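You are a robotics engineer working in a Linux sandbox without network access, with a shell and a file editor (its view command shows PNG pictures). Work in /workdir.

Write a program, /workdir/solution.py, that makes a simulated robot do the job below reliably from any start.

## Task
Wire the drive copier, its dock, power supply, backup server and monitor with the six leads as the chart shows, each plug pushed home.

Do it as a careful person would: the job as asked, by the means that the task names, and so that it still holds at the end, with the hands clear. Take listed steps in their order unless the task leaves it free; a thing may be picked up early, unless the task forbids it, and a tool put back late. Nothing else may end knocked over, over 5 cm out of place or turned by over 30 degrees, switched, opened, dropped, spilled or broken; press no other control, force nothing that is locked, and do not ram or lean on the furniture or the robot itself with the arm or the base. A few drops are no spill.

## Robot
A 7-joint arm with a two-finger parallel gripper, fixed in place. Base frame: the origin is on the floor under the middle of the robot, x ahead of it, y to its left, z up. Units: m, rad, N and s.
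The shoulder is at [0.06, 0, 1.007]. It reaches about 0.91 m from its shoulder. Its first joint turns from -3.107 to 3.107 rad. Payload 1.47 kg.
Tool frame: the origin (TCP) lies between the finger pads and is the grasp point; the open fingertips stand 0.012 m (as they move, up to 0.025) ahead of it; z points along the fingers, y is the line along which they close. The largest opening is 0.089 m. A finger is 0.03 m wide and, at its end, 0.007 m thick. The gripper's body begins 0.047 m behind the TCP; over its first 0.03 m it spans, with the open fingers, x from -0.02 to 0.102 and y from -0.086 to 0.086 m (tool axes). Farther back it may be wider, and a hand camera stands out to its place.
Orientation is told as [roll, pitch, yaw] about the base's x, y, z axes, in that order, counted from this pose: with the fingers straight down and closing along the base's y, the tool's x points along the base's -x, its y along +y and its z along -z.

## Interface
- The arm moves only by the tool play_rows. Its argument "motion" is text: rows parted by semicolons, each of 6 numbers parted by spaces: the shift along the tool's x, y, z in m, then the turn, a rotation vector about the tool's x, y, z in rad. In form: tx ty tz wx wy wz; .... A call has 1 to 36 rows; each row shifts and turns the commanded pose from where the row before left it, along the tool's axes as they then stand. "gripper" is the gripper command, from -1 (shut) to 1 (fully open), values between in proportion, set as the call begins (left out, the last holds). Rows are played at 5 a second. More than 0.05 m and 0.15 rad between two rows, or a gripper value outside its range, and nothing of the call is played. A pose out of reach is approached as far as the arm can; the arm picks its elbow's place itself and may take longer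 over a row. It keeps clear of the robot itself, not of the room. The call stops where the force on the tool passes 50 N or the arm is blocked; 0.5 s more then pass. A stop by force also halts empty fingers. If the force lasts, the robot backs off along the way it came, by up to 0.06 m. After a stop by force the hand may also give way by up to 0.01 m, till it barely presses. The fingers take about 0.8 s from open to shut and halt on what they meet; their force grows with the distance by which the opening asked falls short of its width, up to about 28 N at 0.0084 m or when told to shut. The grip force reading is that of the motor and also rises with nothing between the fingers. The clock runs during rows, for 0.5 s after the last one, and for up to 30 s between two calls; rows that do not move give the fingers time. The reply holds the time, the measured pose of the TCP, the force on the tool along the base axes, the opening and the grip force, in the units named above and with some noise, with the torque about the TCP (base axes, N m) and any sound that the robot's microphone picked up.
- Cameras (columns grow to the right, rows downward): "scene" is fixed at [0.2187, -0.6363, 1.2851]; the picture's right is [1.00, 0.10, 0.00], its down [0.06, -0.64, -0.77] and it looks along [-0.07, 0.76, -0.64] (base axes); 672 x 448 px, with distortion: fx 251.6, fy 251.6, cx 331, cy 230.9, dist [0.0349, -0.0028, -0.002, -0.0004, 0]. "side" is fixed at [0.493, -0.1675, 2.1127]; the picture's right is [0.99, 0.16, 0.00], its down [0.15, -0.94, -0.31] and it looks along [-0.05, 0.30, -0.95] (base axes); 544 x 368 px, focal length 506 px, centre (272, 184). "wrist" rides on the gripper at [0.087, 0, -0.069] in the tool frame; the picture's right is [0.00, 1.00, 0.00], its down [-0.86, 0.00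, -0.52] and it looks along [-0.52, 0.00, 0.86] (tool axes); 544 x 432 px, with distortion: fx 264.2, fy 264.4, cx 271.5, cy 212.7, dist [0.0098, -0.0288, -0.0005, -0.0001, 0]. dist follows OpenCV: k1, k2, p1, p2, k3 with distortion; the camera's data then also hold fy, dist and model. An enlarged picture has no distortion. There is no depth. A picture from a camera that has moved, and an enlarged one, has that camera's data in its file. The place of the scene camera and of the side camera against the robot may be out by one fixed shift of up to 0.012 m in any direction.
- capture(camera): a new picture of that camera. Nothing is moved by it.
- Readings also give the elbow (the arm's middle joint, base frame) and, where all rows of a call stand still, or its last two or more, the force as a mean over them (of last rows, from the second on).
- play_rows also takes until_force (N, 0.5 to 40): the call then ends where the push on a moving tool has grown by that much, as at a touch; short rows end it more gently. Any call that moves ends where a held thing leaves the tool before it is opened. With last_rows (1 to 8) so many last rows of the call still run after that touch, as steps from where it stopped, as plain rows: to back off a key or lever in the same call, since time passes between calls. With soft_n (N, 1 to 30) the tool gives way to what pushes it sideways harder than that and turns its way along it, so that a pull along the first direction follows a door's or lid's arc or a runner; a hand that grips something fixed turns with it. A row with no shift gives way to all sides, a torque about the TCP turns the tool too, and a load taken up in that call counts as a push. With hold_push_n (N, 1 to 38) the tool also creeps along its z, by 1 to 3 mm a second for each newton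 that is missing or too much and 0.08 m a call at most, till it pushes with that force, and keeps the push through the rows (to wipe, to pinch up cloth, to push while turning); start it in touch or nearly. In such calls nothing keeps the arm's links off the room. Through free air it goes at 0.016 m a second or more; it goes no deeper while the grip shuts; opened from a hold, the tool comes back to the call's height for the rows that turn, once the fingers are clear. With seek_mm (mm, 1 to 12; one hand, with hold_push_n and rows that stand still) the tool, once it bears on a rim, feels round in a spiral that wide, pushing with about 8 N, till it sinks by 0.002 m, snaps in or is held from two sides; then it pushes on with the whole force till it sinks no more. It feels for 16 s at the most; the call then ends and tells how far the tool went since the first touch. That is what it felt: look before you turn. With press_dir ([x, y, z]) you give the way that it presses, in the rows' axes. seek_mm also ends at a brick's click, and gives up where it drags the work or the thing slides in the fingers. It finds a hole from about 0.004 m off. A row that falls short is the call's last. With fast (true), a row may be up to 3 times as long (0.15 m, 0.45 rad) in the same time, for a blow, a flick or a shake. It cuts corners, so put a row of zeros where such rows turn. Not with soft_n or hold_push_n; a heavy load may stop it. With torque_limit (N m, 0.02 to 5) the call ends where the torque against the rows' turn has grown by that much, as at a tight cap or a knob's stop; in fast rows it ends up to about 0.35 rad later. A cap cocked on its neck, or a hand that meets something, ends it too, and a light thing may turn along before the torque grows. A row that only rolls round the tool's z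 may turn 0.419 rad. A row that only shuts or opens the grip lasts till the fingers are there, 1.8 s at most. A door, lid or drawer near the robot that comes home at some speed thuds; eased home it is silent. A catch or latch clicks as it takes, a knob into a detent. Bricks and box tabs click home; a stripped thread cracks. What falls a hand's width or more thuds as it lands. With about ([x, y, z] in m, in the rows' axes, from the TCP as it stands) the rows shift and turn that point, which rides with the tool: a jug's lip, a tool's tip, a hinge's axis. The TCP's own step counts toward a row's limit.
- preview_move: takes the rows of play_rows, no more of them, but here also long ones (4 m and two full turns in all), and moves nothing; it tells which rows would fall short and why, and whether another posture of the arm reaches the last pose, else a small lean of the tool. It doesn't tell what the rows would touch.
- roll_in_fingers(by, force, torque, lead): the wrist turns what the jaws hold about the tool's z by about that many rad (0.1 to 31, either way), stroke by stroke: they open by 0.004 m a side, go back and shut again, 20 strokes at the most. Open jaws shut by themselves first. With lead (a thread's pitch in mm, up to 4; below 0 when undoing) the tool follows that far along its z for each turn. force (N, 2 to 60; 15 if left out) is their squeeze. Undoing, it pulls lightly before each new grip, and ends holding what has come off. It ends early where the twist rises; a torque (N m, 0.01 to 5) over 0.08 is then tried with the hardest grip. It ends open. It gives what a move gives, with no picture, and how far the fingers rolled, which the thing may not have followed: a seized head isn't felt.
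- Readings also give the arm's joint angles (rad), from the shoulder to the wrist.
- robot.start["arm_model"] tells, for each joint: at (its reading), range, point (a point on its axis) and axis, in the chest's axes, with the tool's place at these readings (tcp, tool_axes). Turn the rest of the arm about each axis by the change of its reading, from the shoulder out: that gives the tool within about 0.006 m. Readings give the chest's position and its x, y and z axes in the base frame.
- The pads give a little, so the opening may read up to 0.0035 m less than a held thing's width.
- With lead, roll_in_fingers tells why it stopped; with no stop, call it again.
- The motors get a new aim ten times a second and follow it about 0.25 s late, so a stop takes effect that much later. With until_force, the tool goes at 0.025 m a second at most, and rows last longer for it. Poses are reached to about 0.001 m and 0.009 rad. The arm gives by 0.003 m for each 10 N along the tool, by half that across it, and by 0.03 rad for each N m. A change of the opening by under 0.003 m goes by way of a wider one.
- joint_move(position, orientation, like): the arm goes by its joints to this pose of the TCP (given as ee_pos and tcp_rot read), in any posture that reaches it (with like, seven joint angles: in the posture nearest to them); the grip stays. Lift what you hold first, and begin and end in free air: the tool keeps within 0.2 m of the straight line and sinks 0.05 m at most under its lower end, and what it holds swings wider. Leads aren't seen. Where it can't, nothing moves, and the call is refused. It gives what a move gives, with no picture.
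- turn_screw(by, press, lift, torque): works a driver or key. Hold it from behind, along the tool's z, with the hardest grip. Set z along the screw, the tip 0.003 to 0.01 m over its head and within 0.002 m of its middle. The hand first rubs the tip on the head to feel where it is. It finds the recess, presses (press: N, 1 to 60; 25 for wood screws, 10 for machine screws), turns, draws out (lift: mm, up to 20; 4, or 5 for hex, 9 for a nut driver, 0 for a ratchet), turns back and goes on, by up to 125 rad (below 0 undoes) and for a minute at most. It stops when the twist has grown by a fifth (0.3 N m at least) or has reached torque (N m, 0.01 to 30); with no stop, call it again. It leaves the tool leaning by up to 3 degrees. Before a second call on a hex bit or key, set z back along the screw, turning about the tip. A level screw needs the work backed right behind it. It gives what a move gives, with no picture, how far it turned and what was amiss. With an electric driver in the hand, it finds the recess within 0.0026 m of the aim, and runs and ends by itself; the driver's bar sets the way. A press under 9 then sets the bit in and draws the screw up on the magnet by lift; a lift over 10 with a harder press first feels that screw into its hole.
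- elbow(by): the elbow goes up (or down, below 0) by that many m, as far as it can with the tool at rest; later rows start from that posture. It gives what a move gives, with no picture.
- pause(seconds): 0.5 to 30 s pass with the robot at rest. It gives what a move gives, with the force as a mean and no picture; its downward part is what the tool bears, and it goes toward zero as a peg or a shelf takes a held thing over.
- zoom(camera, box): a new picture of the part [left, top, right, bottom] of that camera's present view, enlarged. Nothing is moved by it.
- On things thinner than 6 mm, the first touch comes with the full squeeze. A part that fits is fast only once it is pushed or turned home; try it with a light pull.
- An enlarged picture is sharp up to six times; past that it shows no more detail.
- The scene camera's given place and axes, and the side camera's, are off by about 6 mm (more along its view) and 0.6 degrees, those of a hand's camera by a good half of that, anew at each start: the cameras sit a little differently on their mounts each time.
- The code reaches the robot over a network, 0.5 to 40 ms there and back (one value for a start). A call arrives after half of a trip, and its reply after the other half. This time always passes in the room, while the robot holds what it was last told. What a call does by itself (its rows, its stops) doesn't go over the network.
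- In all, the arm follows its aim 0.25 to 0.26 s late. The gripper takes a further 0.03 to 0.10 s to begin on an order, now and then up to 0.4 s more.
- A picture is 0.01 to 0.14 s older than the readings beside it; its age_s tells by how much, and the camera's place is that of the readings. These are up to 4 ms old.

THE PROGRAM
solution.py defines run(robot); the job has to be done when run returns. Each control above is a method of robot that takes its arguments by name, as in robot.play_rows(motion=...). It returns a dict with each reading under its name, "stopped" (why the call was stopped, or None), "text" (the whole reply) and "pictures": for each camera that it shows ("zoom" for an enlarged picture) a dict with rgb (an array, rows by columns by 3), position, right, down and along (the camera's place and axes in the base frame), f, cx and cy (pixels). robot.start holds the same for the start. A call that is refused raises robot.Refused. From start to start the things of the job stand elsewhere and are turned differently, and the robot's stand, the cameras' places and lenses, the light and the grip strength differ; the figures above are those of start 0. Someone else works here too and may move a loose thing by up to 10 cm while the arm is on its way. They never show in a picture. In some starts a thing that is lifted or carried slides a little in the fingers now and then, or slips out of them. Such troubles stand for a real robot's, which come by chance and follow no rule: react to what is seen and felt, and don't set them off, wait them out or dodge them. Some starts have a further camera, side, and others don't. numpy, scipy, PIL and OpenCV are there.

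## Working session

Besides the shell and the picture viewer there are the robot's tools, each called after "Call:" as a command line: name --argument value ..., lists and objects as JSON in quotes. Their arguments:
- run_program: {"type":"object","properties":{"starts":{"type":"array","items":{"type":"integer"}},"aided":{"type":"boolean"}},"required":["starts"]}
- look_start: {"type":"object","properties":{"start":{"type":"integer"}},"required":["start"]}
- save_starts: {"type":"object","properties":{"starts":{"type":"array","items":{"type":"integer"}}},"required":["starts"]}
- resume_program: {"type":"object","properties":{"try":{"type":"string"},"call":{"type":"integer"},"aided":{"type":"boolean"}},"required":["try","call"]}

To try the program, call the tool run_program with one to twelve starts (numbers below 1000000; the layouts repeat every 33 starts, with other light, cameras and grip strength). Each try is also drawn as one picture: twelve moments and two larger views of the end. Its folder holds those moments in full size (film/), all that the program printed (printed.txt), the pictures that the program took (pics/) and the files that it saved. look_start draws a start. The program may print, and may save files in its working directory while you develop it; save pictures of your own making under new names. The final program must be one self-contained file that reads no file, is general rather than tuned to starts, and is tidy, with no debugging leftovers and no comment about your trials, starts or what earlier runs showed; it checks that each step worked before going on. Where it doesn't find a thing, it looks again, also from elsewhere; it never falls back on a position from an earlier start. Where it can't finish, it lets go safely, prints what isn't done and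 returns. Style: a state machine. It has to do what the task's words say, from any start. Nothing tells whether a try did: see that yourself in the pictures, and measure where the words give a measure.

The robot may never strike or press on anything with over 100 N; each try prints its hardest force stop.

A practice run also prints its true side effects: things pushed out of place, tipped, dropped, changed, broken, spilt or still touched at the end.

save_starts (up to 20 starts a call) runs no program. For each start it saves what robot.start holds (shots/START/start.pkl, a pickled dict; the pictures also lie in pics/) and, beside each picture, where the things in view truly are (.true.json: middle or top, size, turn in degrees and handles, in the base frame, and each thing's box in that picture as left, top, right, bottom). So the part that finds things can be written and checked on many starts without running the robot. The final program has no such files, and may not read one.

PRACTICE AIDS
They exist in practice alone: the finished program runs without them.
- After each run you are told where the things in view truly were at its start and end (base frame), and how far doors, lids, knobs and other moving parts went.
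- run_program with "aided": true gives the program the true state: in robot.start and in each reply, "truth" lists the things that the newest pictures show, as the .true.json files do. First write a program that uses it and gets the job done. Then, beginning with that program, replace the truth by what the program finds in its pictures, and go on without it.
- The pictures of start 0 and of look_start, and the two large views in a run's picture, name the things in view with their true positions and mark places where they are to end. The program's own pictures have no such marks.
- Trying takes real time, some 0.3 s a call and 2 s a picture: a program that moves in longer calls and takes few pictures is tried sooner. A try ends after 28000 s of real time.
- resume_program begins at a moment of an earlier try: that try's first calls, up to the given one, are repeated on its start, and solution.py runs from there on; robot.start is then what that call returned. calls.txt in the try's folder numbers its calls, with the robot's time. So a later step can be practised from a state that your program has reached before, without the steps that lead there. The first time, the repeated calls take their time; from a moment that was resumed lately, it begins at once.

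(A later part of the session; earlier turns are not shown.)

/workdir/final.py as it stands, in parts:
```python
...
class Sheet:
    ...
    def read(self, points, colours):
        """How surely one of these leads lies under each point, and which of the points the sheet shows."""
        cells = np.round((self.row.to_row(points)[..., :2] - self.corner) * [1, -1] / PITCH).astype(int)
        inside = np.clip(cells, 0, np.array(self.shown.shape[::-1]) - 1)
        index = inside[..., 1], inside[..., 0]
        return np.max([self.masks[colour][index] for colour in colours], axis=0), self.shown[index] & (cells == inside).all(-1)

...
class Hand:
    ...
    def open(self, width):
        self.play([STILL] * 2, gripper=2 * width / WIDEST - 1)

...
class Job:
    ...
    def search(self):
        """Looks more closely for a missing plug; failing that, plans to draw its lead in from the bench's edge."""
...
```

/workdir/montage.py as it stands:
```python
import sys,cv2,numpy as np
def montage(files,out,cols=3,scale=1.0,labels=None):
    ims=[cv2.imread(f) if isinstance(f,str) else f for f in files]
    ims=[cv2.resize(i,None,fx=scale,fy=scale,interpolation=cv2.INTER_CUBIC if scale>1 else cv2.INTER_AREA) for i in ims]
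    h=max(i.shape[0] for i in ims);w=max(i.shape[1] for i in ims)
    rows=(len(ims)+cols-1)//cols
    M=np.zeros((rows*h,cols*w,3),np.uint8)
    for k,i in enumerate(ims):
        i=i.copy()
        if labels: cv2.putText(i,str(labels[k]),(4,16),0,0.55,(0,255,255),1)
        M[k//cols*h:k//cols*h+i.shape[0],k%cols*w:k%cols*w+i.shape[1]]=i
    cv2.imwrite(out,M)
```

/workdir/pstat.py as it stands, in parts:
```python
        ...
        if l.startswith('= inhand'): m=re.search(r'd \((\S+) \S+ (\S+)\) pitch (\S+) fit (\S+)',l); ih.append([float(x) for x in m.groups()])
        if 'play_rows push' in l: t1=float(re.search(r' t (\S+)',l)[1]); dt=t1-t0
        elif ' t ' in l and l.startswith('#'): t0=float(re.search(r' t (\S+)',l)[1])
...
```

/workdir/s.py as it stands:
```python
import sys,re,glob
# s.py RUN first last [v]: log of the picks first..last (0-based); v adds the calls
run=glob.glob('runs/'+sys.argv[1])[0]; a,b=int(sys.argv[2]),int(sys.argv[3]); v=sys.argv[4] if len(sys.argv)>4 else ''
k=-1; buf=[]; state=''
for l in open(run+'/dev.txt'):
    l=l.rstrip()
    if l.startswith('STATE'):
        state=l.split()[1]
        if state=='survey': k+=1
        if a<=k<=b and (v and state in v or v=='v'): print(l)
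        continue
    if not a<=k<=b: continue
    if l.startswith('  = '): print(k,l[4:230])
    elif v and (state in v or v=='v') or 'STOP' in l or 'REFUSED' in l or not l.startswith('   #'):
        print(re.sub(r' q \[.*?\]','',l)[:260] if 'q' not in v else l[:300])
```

View /workdir/v/a.png

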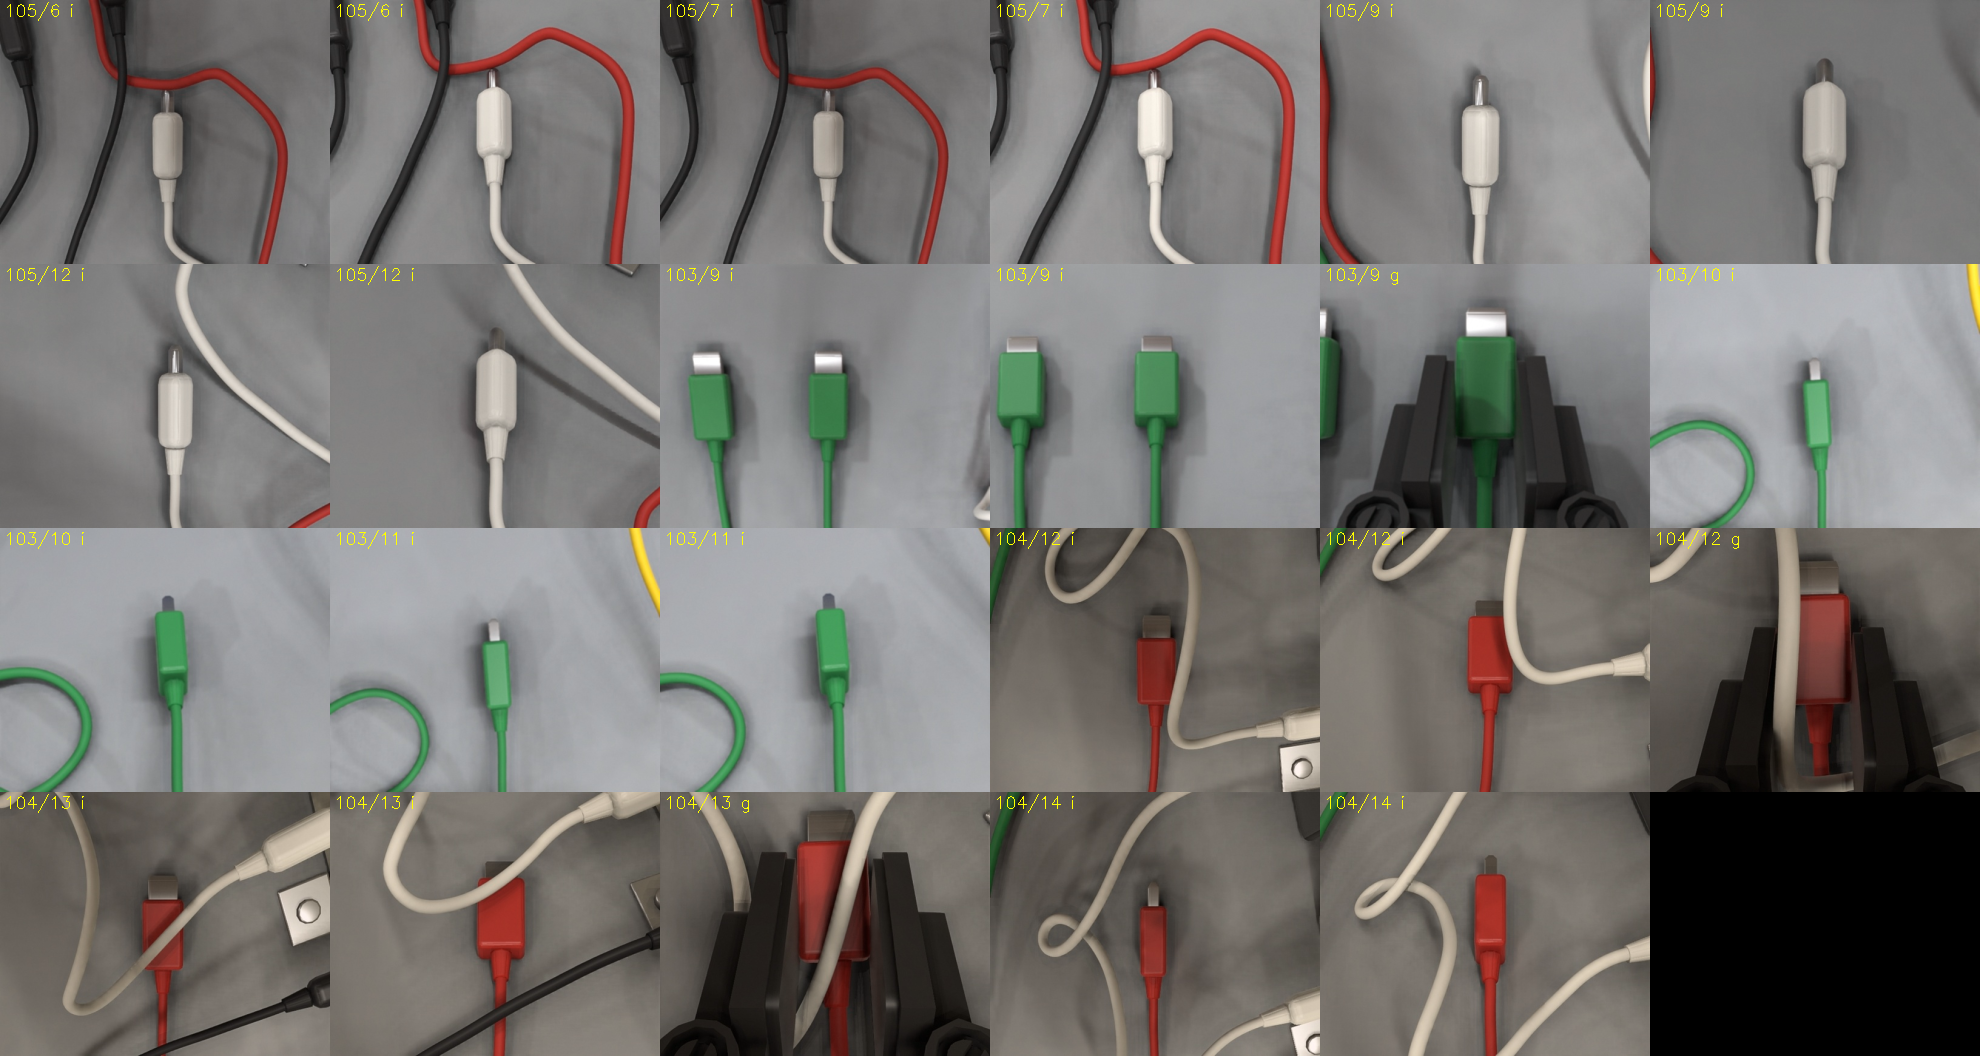

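```bash
cd /workdir && cat > picks.py <<'E'
import sys,re,glob
# picks.py RUNS [all]: one line for each pick that did not go straight in
for run in sorted(glob.glob('runs/'+sys.argv[1])):
    L=open(run+'/dev.txt').read().split('\n'); story={int(re.match(r'\d+',s)[0]):s for s in [l for l in L if l.startswith('STORY')][0].split()[2:] if s[0].isdigit()}
    k=-1; R={}
    for l in L:
        l=l.strip()
        if l.startswith('STATE survey'): k+=1
        r=R.setdefault(k,dict(t='',c=0))
        if l.startswith('= plug'): m=re.search(r'\((\S+) (\S+) (\S+)\) yaw (\S+) pitch (\S+) roll (\S+) fit (\S+)',l); r['t']+='(%.0f %.0f %.0f)y%s p%s f%s '%(float(m[1]),float(m[2]),float(m[3]),m[4],m[5],m[7][1:])+('SIDE ' if 'side' in l else '')
        if l.startswith('= plan'): w=l.split(); r['c']=float(w[15]); r['t']+='t%s'%w[3]+(' s'+w[5])*(w[5]!='0')+' r'*(w[7]!='0')+' f'*(w[9]!='0')+' c%s %s '%(w[15],w[16][0])
        if l.startswith('= grasp failed'): r['t']+=l[15:]+' '
        if l.startswith('#') and 'STOP' in l and 'goes' in l: r['t']+='stop w%.1f '%(1e3*float(re.search(r' w (\S+)',l)[1]))
        if 'heard: pop' in l: r['t']+='POP '
        if 'hardest' in l: r['t']+='FORCE '
    for k,s in story.items():
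        if len(sys.argv)>2 and R[k]['c']>float(sys.argv[2]) or len(sys.argv)==2 and not re.match(r'\d+\w(p+\+|L|C)$',s): print(run.split('start')[1],s,R[k]['t'])
E
python3 picks.py '019_*' 2.9 | grep -v -E "^(104 (1[5-9]|2))"
```

```text
100 3ppppBx (99 -161 8)y120 p1 f.85 t30 s-12 c3.4 d 
100 6pL (253 -79 8)y73 p1 f.42 t15 r c5.9 v 
100 21pL (198 -113 10)y96 p-6 f.63 t30 c3.1 v 
101 1bp+ (-92 -119 6)y-53 p4 f.84 t45 c5.0 d 
101 11yL (185 -63 7)y90 p1 f.94 t45 s12 f c3.0 v 
101 14yL (143 -141 8)y41 p-1 f.92 t45 c3.0 v 
101 19wx (-245 -122 8)y-6 p-0 f.54 t38 s-24 c4.0 d w 16.8 dz -0.4 
101 20wx (-237 -121 9)y-30 p0 f.52 t53 c5.0 d w 16.0 dz 0.8 
101 21wx (-237 -121 9)y-29 p-2 f.57 t30 c6.5 d w 16.0 dz 0.4 
101 26wx (-296 -134 6)y178 p1 f.84 t38 c4.8 d w 22.1 dz 10.5 
101 27wL (-295 -133 7)y179 p-0 f.80 t38 f c4.8 v 
101 28wL (-277 -183 7)y-146 p-0 f.74 t45 c4.6 v 
101 31wx (-302 -157 7)y-111 p-1 f.66 t45 c5.0 d w 5.1 dz 5.3 
102 7rL (-379 -52 6)y67 p-4 f.94 t45 r c5.0 v 
103 6bp+ (-76 -167 6)y75 p0 f.86 t53 s-24 c3.7 d 
103 12rx (-388 -46 6)y91 p-3 f.93 t45 s-40 r c6.1 v FORCE w 0.0 dz 5.5 FORCE FORCE 
104 10rp+ (-354 -131 6)y97 p-2 f.88 t60 c4.5 d 
104 12rBx (-270 -74 6)y80 p-2 f.76 t38 s-12 c5.3 d stop w17.2 
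105 3rL (-291 -50 6)y60 p-2 f.94 t45 r c4.1 v 
105 21wx (-274 -152 7)y54 p-4 f.79 t45 c5.0 d w 16.5 dz 0.1 
105 22bx (-184 -157 6)y110 p-1 f.79 t45 c5.1 d w 5.8 dz -0.1 
105 24bL (-174 -192 6)y124 p1 f.83 t45 c3.1 v 
105 25bL (-157 -205 6)y46 p4 f.59 t53 f c3.8 v POP 
106 7wC (-103 -34 5)y97 p-0 f.81 t30 c3.5 p 
106 11wL (-199 -144 6)y65 p-3 f.88 t53 c3.6 v 
106 18px (241 -30 6)y24 p1 f.94 t45 s24 c3.7 d w 23.5 dz 0.8 
106 19pp+ (238 -30 6)y27 p1 f.93 t45 s12 c3.5 d 
99 9rL (-353 -71 7)y126 p-0 f.82 t38 f c3.7 v 
99 11bBx (-252 -130 6)y92 p2 f.86 t45 c5.0 d stop w12.0 
```

```bash
cd /workdir && python3 picks.py '019_*' | grep -E "^(99|101|102|106|105 [23])"; grep -h -A3 "STATE verify" runs/019_start10[256]/dev.txt | grep -v STATE | head -0; grep -h -E "= gaps" runs/019_start10[26]/dev.txt | cut -c9-110 | head -30
```

```text
101 5wpppBx (341 -209 10)y-154 p-11 f.84 t45 s12 c0.7 d 
101 12ypppBx (96 -173 8)y11 p1 f.91 t45 c0.3 d 
101 15ypppBx (153 -116 7)y27 p-0 f.93 t45 c0.0 d 
101 18wpppBx (-348 -150 8)y37 p-0 f.60 t60 s24 c1.4 d 
101 19wx (-245 -122 8)y-6 p-0 f.54 t38 s-24 c4.0 d w 16.8 dz -0.4 
101 20wx (-237 -121 9)y-30 p0 f.52 t53 c5.0 d w 16.0 dz 0.8 
101 21wx (-237 -121 9)y-29 p-2 f.57 t30 c6.5 d w 16.0 dz 0.4 
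101 22wx (-118 -177 7)y-179 p7 f.84 t30 f c2.1 p w 15.4 dz 4.1 
101 26wx (-296 -134 6)y178 p1 f.84 t38 c4.8 d w 22.1 dz 10.5 
101 29wS? 
101 30wSx t15 c0.1 p w 15.2 dz 5.9 
101 31wx (-302 -157 7)y-111 p-1 f.66 t45 c5.0 d w 5.1 dz 5.3 
101 32w? 
102 6pBx (146 -141 5)y84 p-1 f.92 t53 s-24 c2.5 d stop w21.6 
102 10pBx (258 -109 7)y28 p-0 f.69 t53 c0.3 d stop w21.4 
102 11px (275 -104 10)y11 p5 f.78 t53 c2.4 d w 22.5 dz 0.6 
102 14gBx (-356 -202 6)y128 p-3 f.93 t45 c0.4 d 
102 17pBx (282 -108 8)y-13 p3 f.76 t45 c2.4 v stop w0.1 
102 22yBx (217 -23 11)y16 p6 f.61 t45 c0.9 d stop w15.0 POP 
105 21wx (-274 -152 7)y54 p-4 f.79 t45 c5.0 d w 16.5 dz 0.1 
105 22bx (-184 -157 6)y110 p-1 f.79 t45 c5.1 d w 5.8 dz -0.1 
105 29bx (-248 -202 5)y25 p2 f.97 t53 s12 c0.8 d w 17.5 dz 0.5 
105 30bx (-249 -202 5)y30 p2 f.96 t45 c1.9 d w 17.2 dz -1.0 
105 32bpppBx (-356 -174 7)y75 p4 f.84 t45 c0.0 d 
105 33bpppBx (-186 -88 6)y-49 p-2 f.56 t45 c1.5 d 
105 35wx (-268 -128 6)y57 p-3 f.78 t45 c0.2 d w 16.3 dz 0.0 
106 18px (241 -30 6)y24 p1 f.94 t45 s24 c3.7 d w 23.5 dz 0.8 
99 11bBx (-252 -130 6)y92 p2 f.86 t45 c5.0 d stop w12.0 
99 12bBx (-201 -118 7)y86 p-4 f.79 t45 c2.5 v stop w12.2 
 dock {'OLD': np.float64(1.4), 'NEW': np.float64(0.2), 'POWER': np.float64(0.2)}
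 supply {'DOCK': np.float64(-0.3), 'COPIER': np.float64(-0.1)}
 copier {'POWER': np.float64(0.3), 'SOURCE': np.float64(1.2), 'TARGET': np.float64(1.0), 'SCREEN': np.
 server {}
 monitor {'SCREEN': np.float64(0.8)}
 dock {'OLD': np.float64(1.3), 'NEW': np.float64(0.1), 'POWER': np.float64(0.2)}
 supply {'DOCK': np.float64(-0.2), 'COPIER': np.float64(0.0)}
 copier {'POWER': np.float64(-0.1), 'SOURCE': np.float64(0.9), 'TARGET': np.float64(0.6), 'NETWORK': n
 server {}
 monitor {'SCREEN': np.float64(1.0)}
 dock {'OLD': np.float64(1.2), 'NEW': np.float64(-1.0), 'POWER': np.float64(0.0)}
 supply {'DOCK': np.float64(-0.1), 'COPIER': np.float64(0.2)}
 copier {'POWER': np.float64(0.1), 'SOURCE': np.float64(1.2), 'TARGET': np.float64(0.9), 'NETWORK': np
 server {'NETWORK': np.float64(0.9)}
 monitor {'SCREEN': np.float64(1.0)}
 dock {'OLD': np.float64(0.3), 'NEW': np.float64(-0.1), 'POWER': np.float64(-0.0)}
 supply {'DOCK': np.float64(-0.2), 'COPIER': np.float64(0.2)}
 copier {'POWER': np.float64(0.4), 'SOURCE': np.float64(-0.1), 'TARGET': np.float64(-0.1), 'NETWORK': 
 server {'NETWORK': np.float64(-0.5)}
 monitor {'SCREEN': np.float64(1.4)}
 dock {'OLD': np.float64(0.0), 'NEW': np.float64(-0.1), 'POWER': np.float64(-0.2)}
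 supply {'DOCK': np.float64(-0.4), 'COPIER': np.float64(-0.1)}
 copier {'POWER': np.float64(0.3), 'SOURCE': np.float64(-0.2), 'TARGET': np.float64(-0.2), 'NETWORK': 
 server {'NETWORK': np.float64(-0.4)}
 monitor {'SCREEN': np.float64(1.2)}
```

```bash
cd /workdir && python3 p.py 019_start102 s 6,10,14,17,18,19 019_start99 s 11,12 019_start101 s 4,5 019_start106 s 16,18; f(){ python3 s.py $1 $2 $2 $3 | grep -v -E "loose|chose|REFUSED|STATE" | sed 's/play_rows //' | cut -c1-190; }; f 019_start102 6 carry,align,put_back; f 019_start102 14 carry,align,put_back; f 019_start103 9 carry,align;  grep -B1 -h "heard: pop" runs/019_start10[26]/dev.txt | cut -c1-200
```

```text
6 plug purple (146.1 -141.3 5.4) yaw 84 pitch -1 roll -1 fit 0.92
6 plan tilt 53 skew -24 roll 0 flip 0 along -9 open 37 cost 2.5 direct
6 inhand vs held: d (3.5 0.0 -0.3) pitch 2.5 fit 0.54 w 21.6
   #272 move<goes<carry t 432.1 p [0.6851, -0.0041, 0.7832] F [0.0, -0.5, -0.6] w 0.0216
   #273 move<goes<carry t 434.4 p [0.6856, -0.0048, 0.8232] F [-0.3, 0.4, -1.4] w 0.0216
   #274 move<goes<carry t 441.0 p [0.802, -0.0763, 0.8186] F [-1.2, 3.5, -1.3] w 0.0216 STOP
   #275 move<put_back t 442.6 p [0.7876, -0.0846, 0.8182] F [0.1, 9.2, -0.5] w 0.0216
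   #276 move<put_back t 446.0 p [0.7881, -0.082, 0.7739] F [-0.3, 4.4, 1.0] w 0.0216 STOP
14 plug green (-355.7 -202.5 5.6) yaw 128 pitch -3 roll 0 fit 0.93  TRUE (-354.8 -202.1 4.9) tilt 90
14 plan tilt 45 skew 0 roll 0 flip 0 along -10 open 27 cost 0.4 direct
14 inhand vs held: d (0.7 0.0 -2.3) pitch 4.6 fit 0.99 w 16.8
   #508 move<goes<carry t 823.3 p [0.2955, 0.3214, 0.7845] F [-0.4, 0.1, -0.3] w 0.0168
   #509 move<goes<carry t 825.6 p [0.2954, 0.32, 0.8249] F [-0.6, 0.5, 0.0] w 0.0011
9 plug green (-349.7 -177.4 6.6) yaw 97 pitch -3 roll 0 fit 0.93  TRUE (-350.0 -178.4 5.5) tilt 90
9 plan tilt 45 skew 0 roll 0 flip 0 along -13 open 27 cost 1.2 direct
9 inhand vs held: d (1.4 0.0 -3.2) pitch 5.6 fit 1.00 w 16.9
   #357 move<goes<carry t 604.1 p [0.2844, 0.4299, 0.7835] F [-1.0, 0.1, 0.3] w 0.0169
   #358 move<goes<carry t 606.4 p [0.2826, 0.4276, 0.8218] F [0.1, -0.6, -1.2] w 0.0169
   #359 move<goes<carry t 620.5 p [0.5577, 0.2393, 0.8162] F [0.0, -0.1, -0.1] w 0.0169
   #628 play_rows move<goes<carry t 1006.3 p [0.785, -0.068, 0.8198] F [-0.8, 0.7, -0.6] w 0.0213 q [-0.6  0.9  0.6  1.5  1.9  0.1 -2.6]  
   #629 play_rows move<goes<carry t 1009.6 p [0.8395, -0.1063, 0.8205] F [-0.5, 0.3, 0.6] w 0.0213 q [-0.5  1.1  0.4  1.1  1.1  0.6 -1.9]  ['heard: pop']
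--
STATE carry #751 pic 189 real 1610
   #752 play_rows move<goes<carry t 1178.2 p [0.8025, 0.0289, 0.7741] F [-0.7, -0.8, -0.8] w 0.015 q [-0.3  1.1  0.4  1.1  0.6  0.8 -1.7] STOP ['heard: pop']
--
   #169 play_rows move<goes<carry t 275.2 p [0.6106, 0.1262, 0.82] F [0.2, 1.1, -0.9] w 0.0212 q [-0.5  0.7  0.4  1.8  0.9  1.  -2.3]  
   #170 play_rows move<goes<carry t 285.1 p [0.7678, -0.0369, 0.818] F [0.2, 0.1, 0.0] w 0.0212 q [-0.5  0.9  0.4  1.6  1.3  0.6 -2.2]  ['heard: pop']
```

View /workdir/v/a.png

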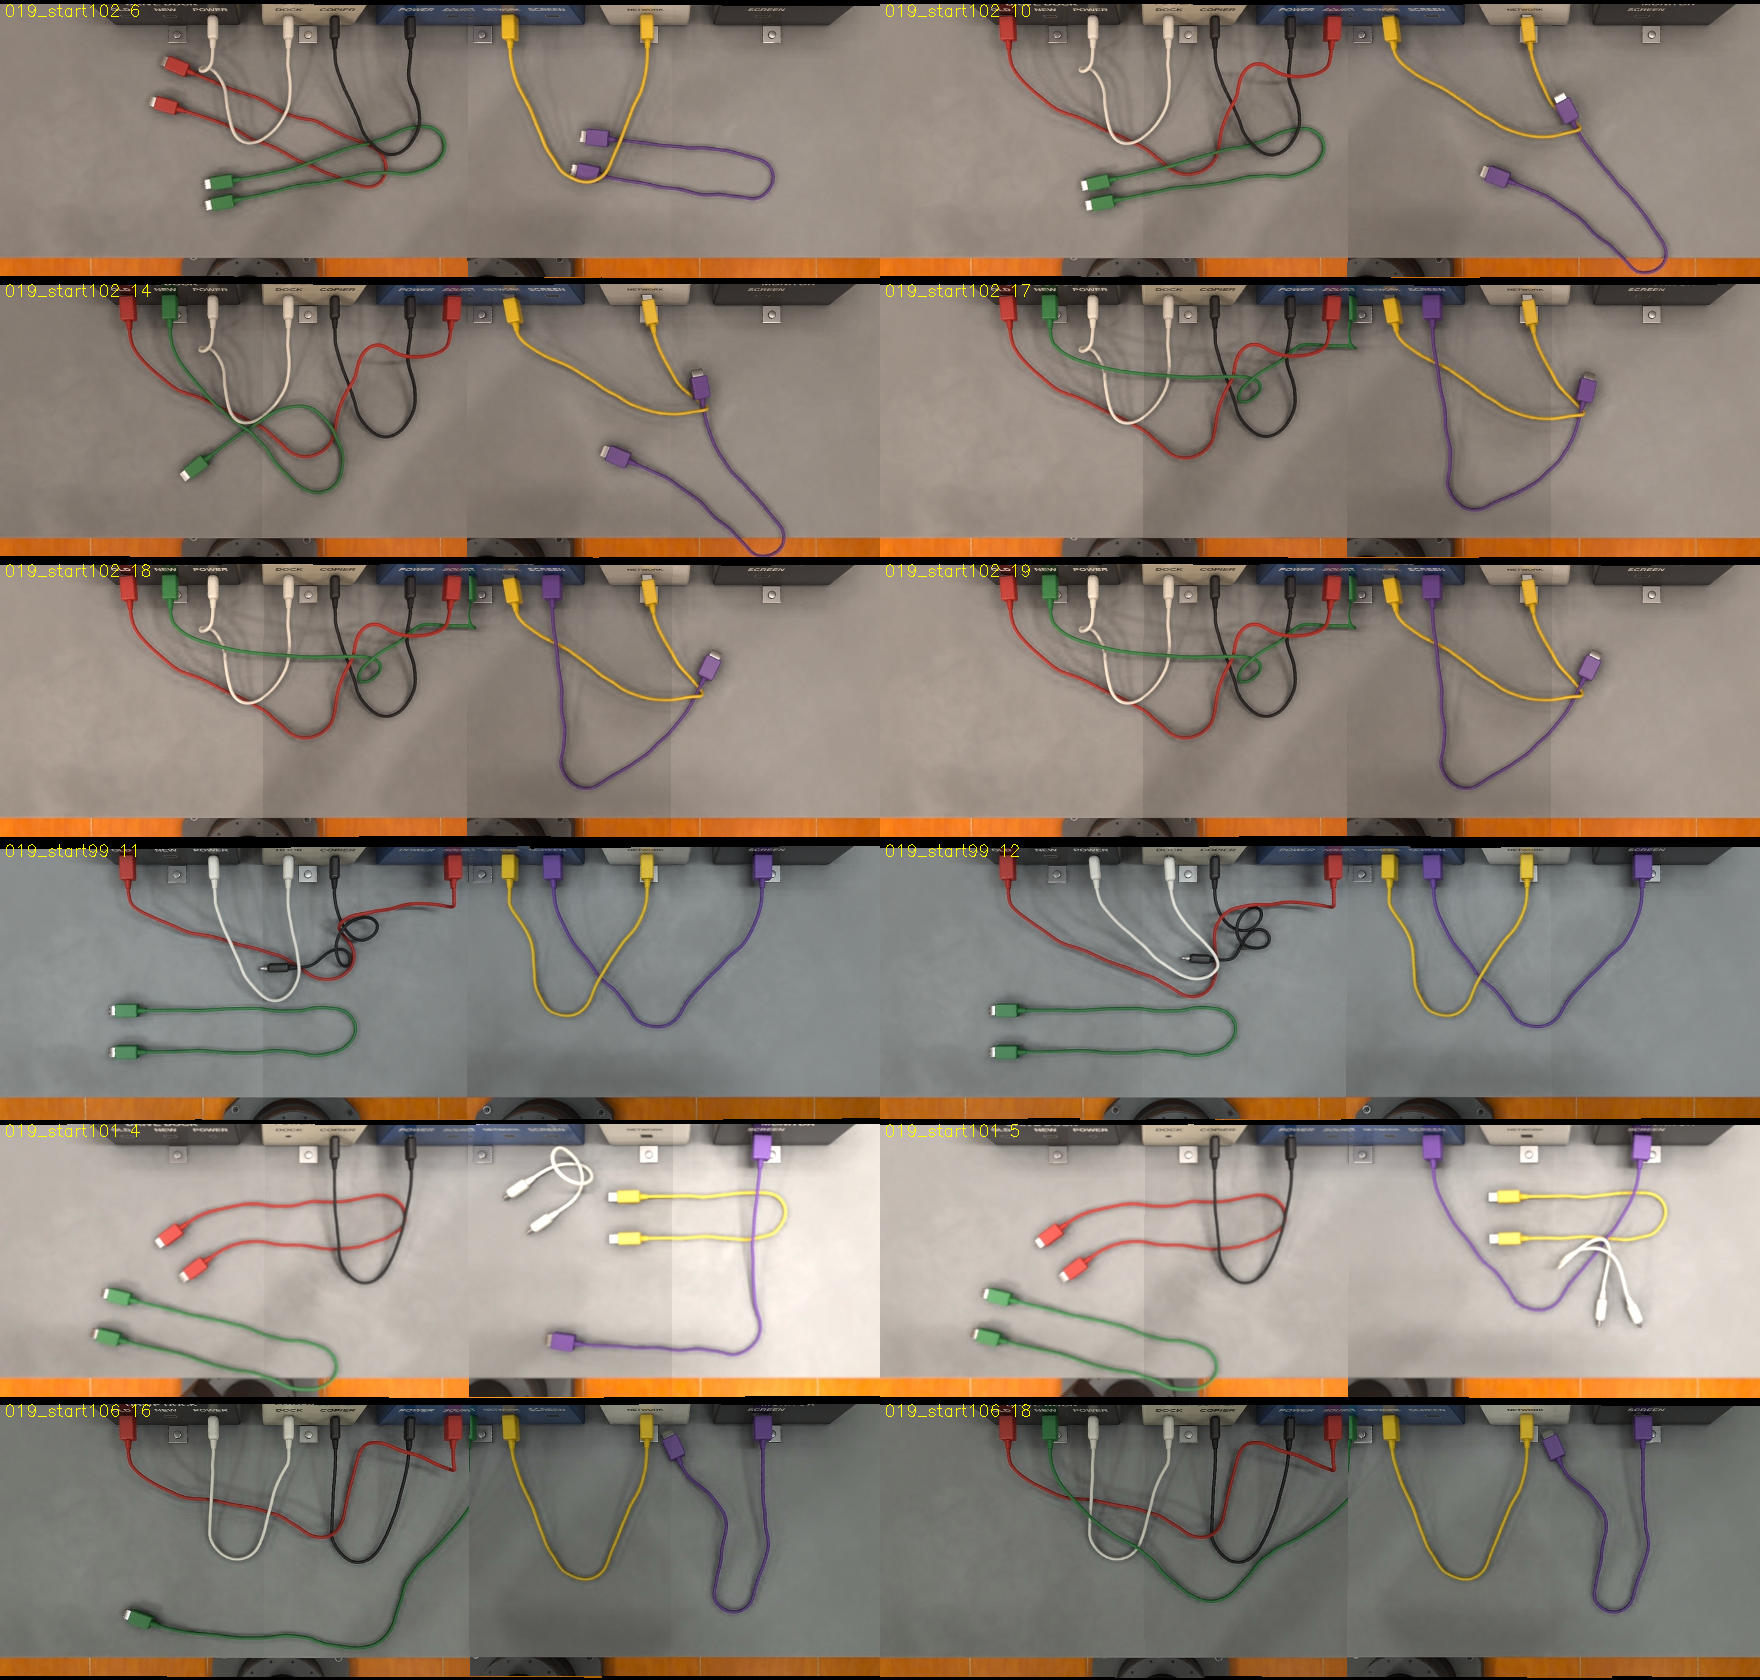

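```bash
cd /workdir && cat > pstat2.py <<'E'
import sys,re,glob,numpy as np
np.set_printoptions(suppress=True,precision=2,linewidth=200)
H=dict(red=5.5,green=5.5,white=6,black=6,yellow=6.5,purple=5.5); W=dict(red=17,green=17,white=12,black=12,yellow=15,purple=21)
R=[]
for run in sorted(glob.glob('runs/'+sys.argv[1])):
    for l in open(run+'/dev.txt'):
        l=l.strip()
        if l.startswith('= plug'): w=l.split(); col=w[2]; z=float(w[5][:-1]); p=float(w[9]); ih=[]; n=0
        if l.startswith('= plan'): w=l.split(); tilt=float(w[3]); skew=float(w[5])
        if l.startswith('= inhand'): m=re.search(r'd \((\S+) \S+ (\S+)\) pitch (\S+) fit (\S+)',l); ih.append(np.array([float(x) for x in m.groups()]))
        if l.startswith('= nose'):
            n+=1; v=[float(x) for x in re.search(r'\((.*)\)',l)[1].split()]
            if 'release' in l and n==1 and len(ih)==2:
                d=ih[1]-ih[0]
                if np.hypot(d[0],d[1])>2 or abs(d[2])>7: continue
                R.append([v[2],-(z-H[col])-14*np.radians(p),ih[1][1]+14*np.radians(ih[1][2])+33/W[col],v[1],ih[1][0],z-H[col],p,ih[1][3],ih[1][2]+p,list(H).index(col)])
R=np.array(R); print(len(R))
ok=(np.abs(R[:,5])<1.8)
for name,e in (('geo',R[:,0]),('flat',R[:,0]+R[:,1]),('abs',R[:,0]+R[:,2]),('half',R[:,0]+R[:,2]/2),('flat/abs',R[:,0]+(R[:,1]+R[:,2])/2),('along geo',R[:,3]),('along abs',R[:,3]+R[:,4]),('abs pitch',R[:,8])):
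    print(name,'%.2f sd %.2f'%(e[ok].mean(),e[ok].std()),[round(float(e[ok&(R[:,9]==i)].mean()),1) for i in range(6)])
E
python3 pstat2.py '019_*'; python3 p.py 019_start106 s 3,4; grep -A14 "STATE carry #167" runs/019_start106/dev.txt | cut -c1-150 | head -8
```

```text
74
geo 0.08 sd 0.78 [0.2, 0.1, -0.5, -0.0, 0.4, 0.3]
flat -0.02 sd 0.75 [0.3, 0.2, -0.1, -0.1, 0.1, -0.5]
abs 0.08 sd 1.48 [0.8, 0.1, 1.1, -1.5, -0.0, 0.3]
half 0.08 sd 0.95 [0.5, 0.1, 0.3, -0.8, 0.2, 0.3]
flat/abs 0.03 sd 0.97 [0.6, 0.1, 0.5, -0.8, 0.0, -0.1]
along geo 0.14 sd 0.91 [0.4, 0.3, 0.2, 0.0, -0.0, 0.1]
along abs 0.52 sd 0.65 [0.5, 0.7, 0.4, 0.7, 0.6, 0.1]
abs pitch 1.16 sd 3.63 [0.4, 2.2, 3.5, -1.7, 0.9, 1.4]
STATE carry #167 pic 42 real 351
   #168 play_rows move<goes<carry t 272.9 p [0.6208, 0.1392, 0.782] F [0.1, -0.2, -0.6] w 0.0212 q [-0.4  0.8  0.4  1.8  1.   1.  -2.3]  
   #169 play_rows move<goes<carry t 275.2 p [0.6106, 0.1262, 0.82] F [0.2, 1.1, -0.9] w 0.0212 q [-0.5  0.7  0.4  1.8  0.9  1.  -2.3]  
   #170 play_rows move<goes<carry t 285.1 p [0.7678, -0.0369, 0.818] F [0.2, 0.1, 0.0] w 0.0212 q [-0.5  0.9  0.4  1.6  1.3  0.6 -2.2]  ['heard: pop']
STATE align #170 pic 42 real 381
   #171 play_rows move<goes<align t 287.8 p [0.8, -0.0065, 0.797] F [0.8, 1.0, 0.0] w 0.0212 q [-0.4  1.   0.4  1.4  1.3  0.6 -2.2]  
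   #173 zoom look<measure_in_hand<_m<align pic 42
  = inhand vs held: d (0.9 0.0 -3.9) pitch 6.8 fit 0.74 w 21.2
```

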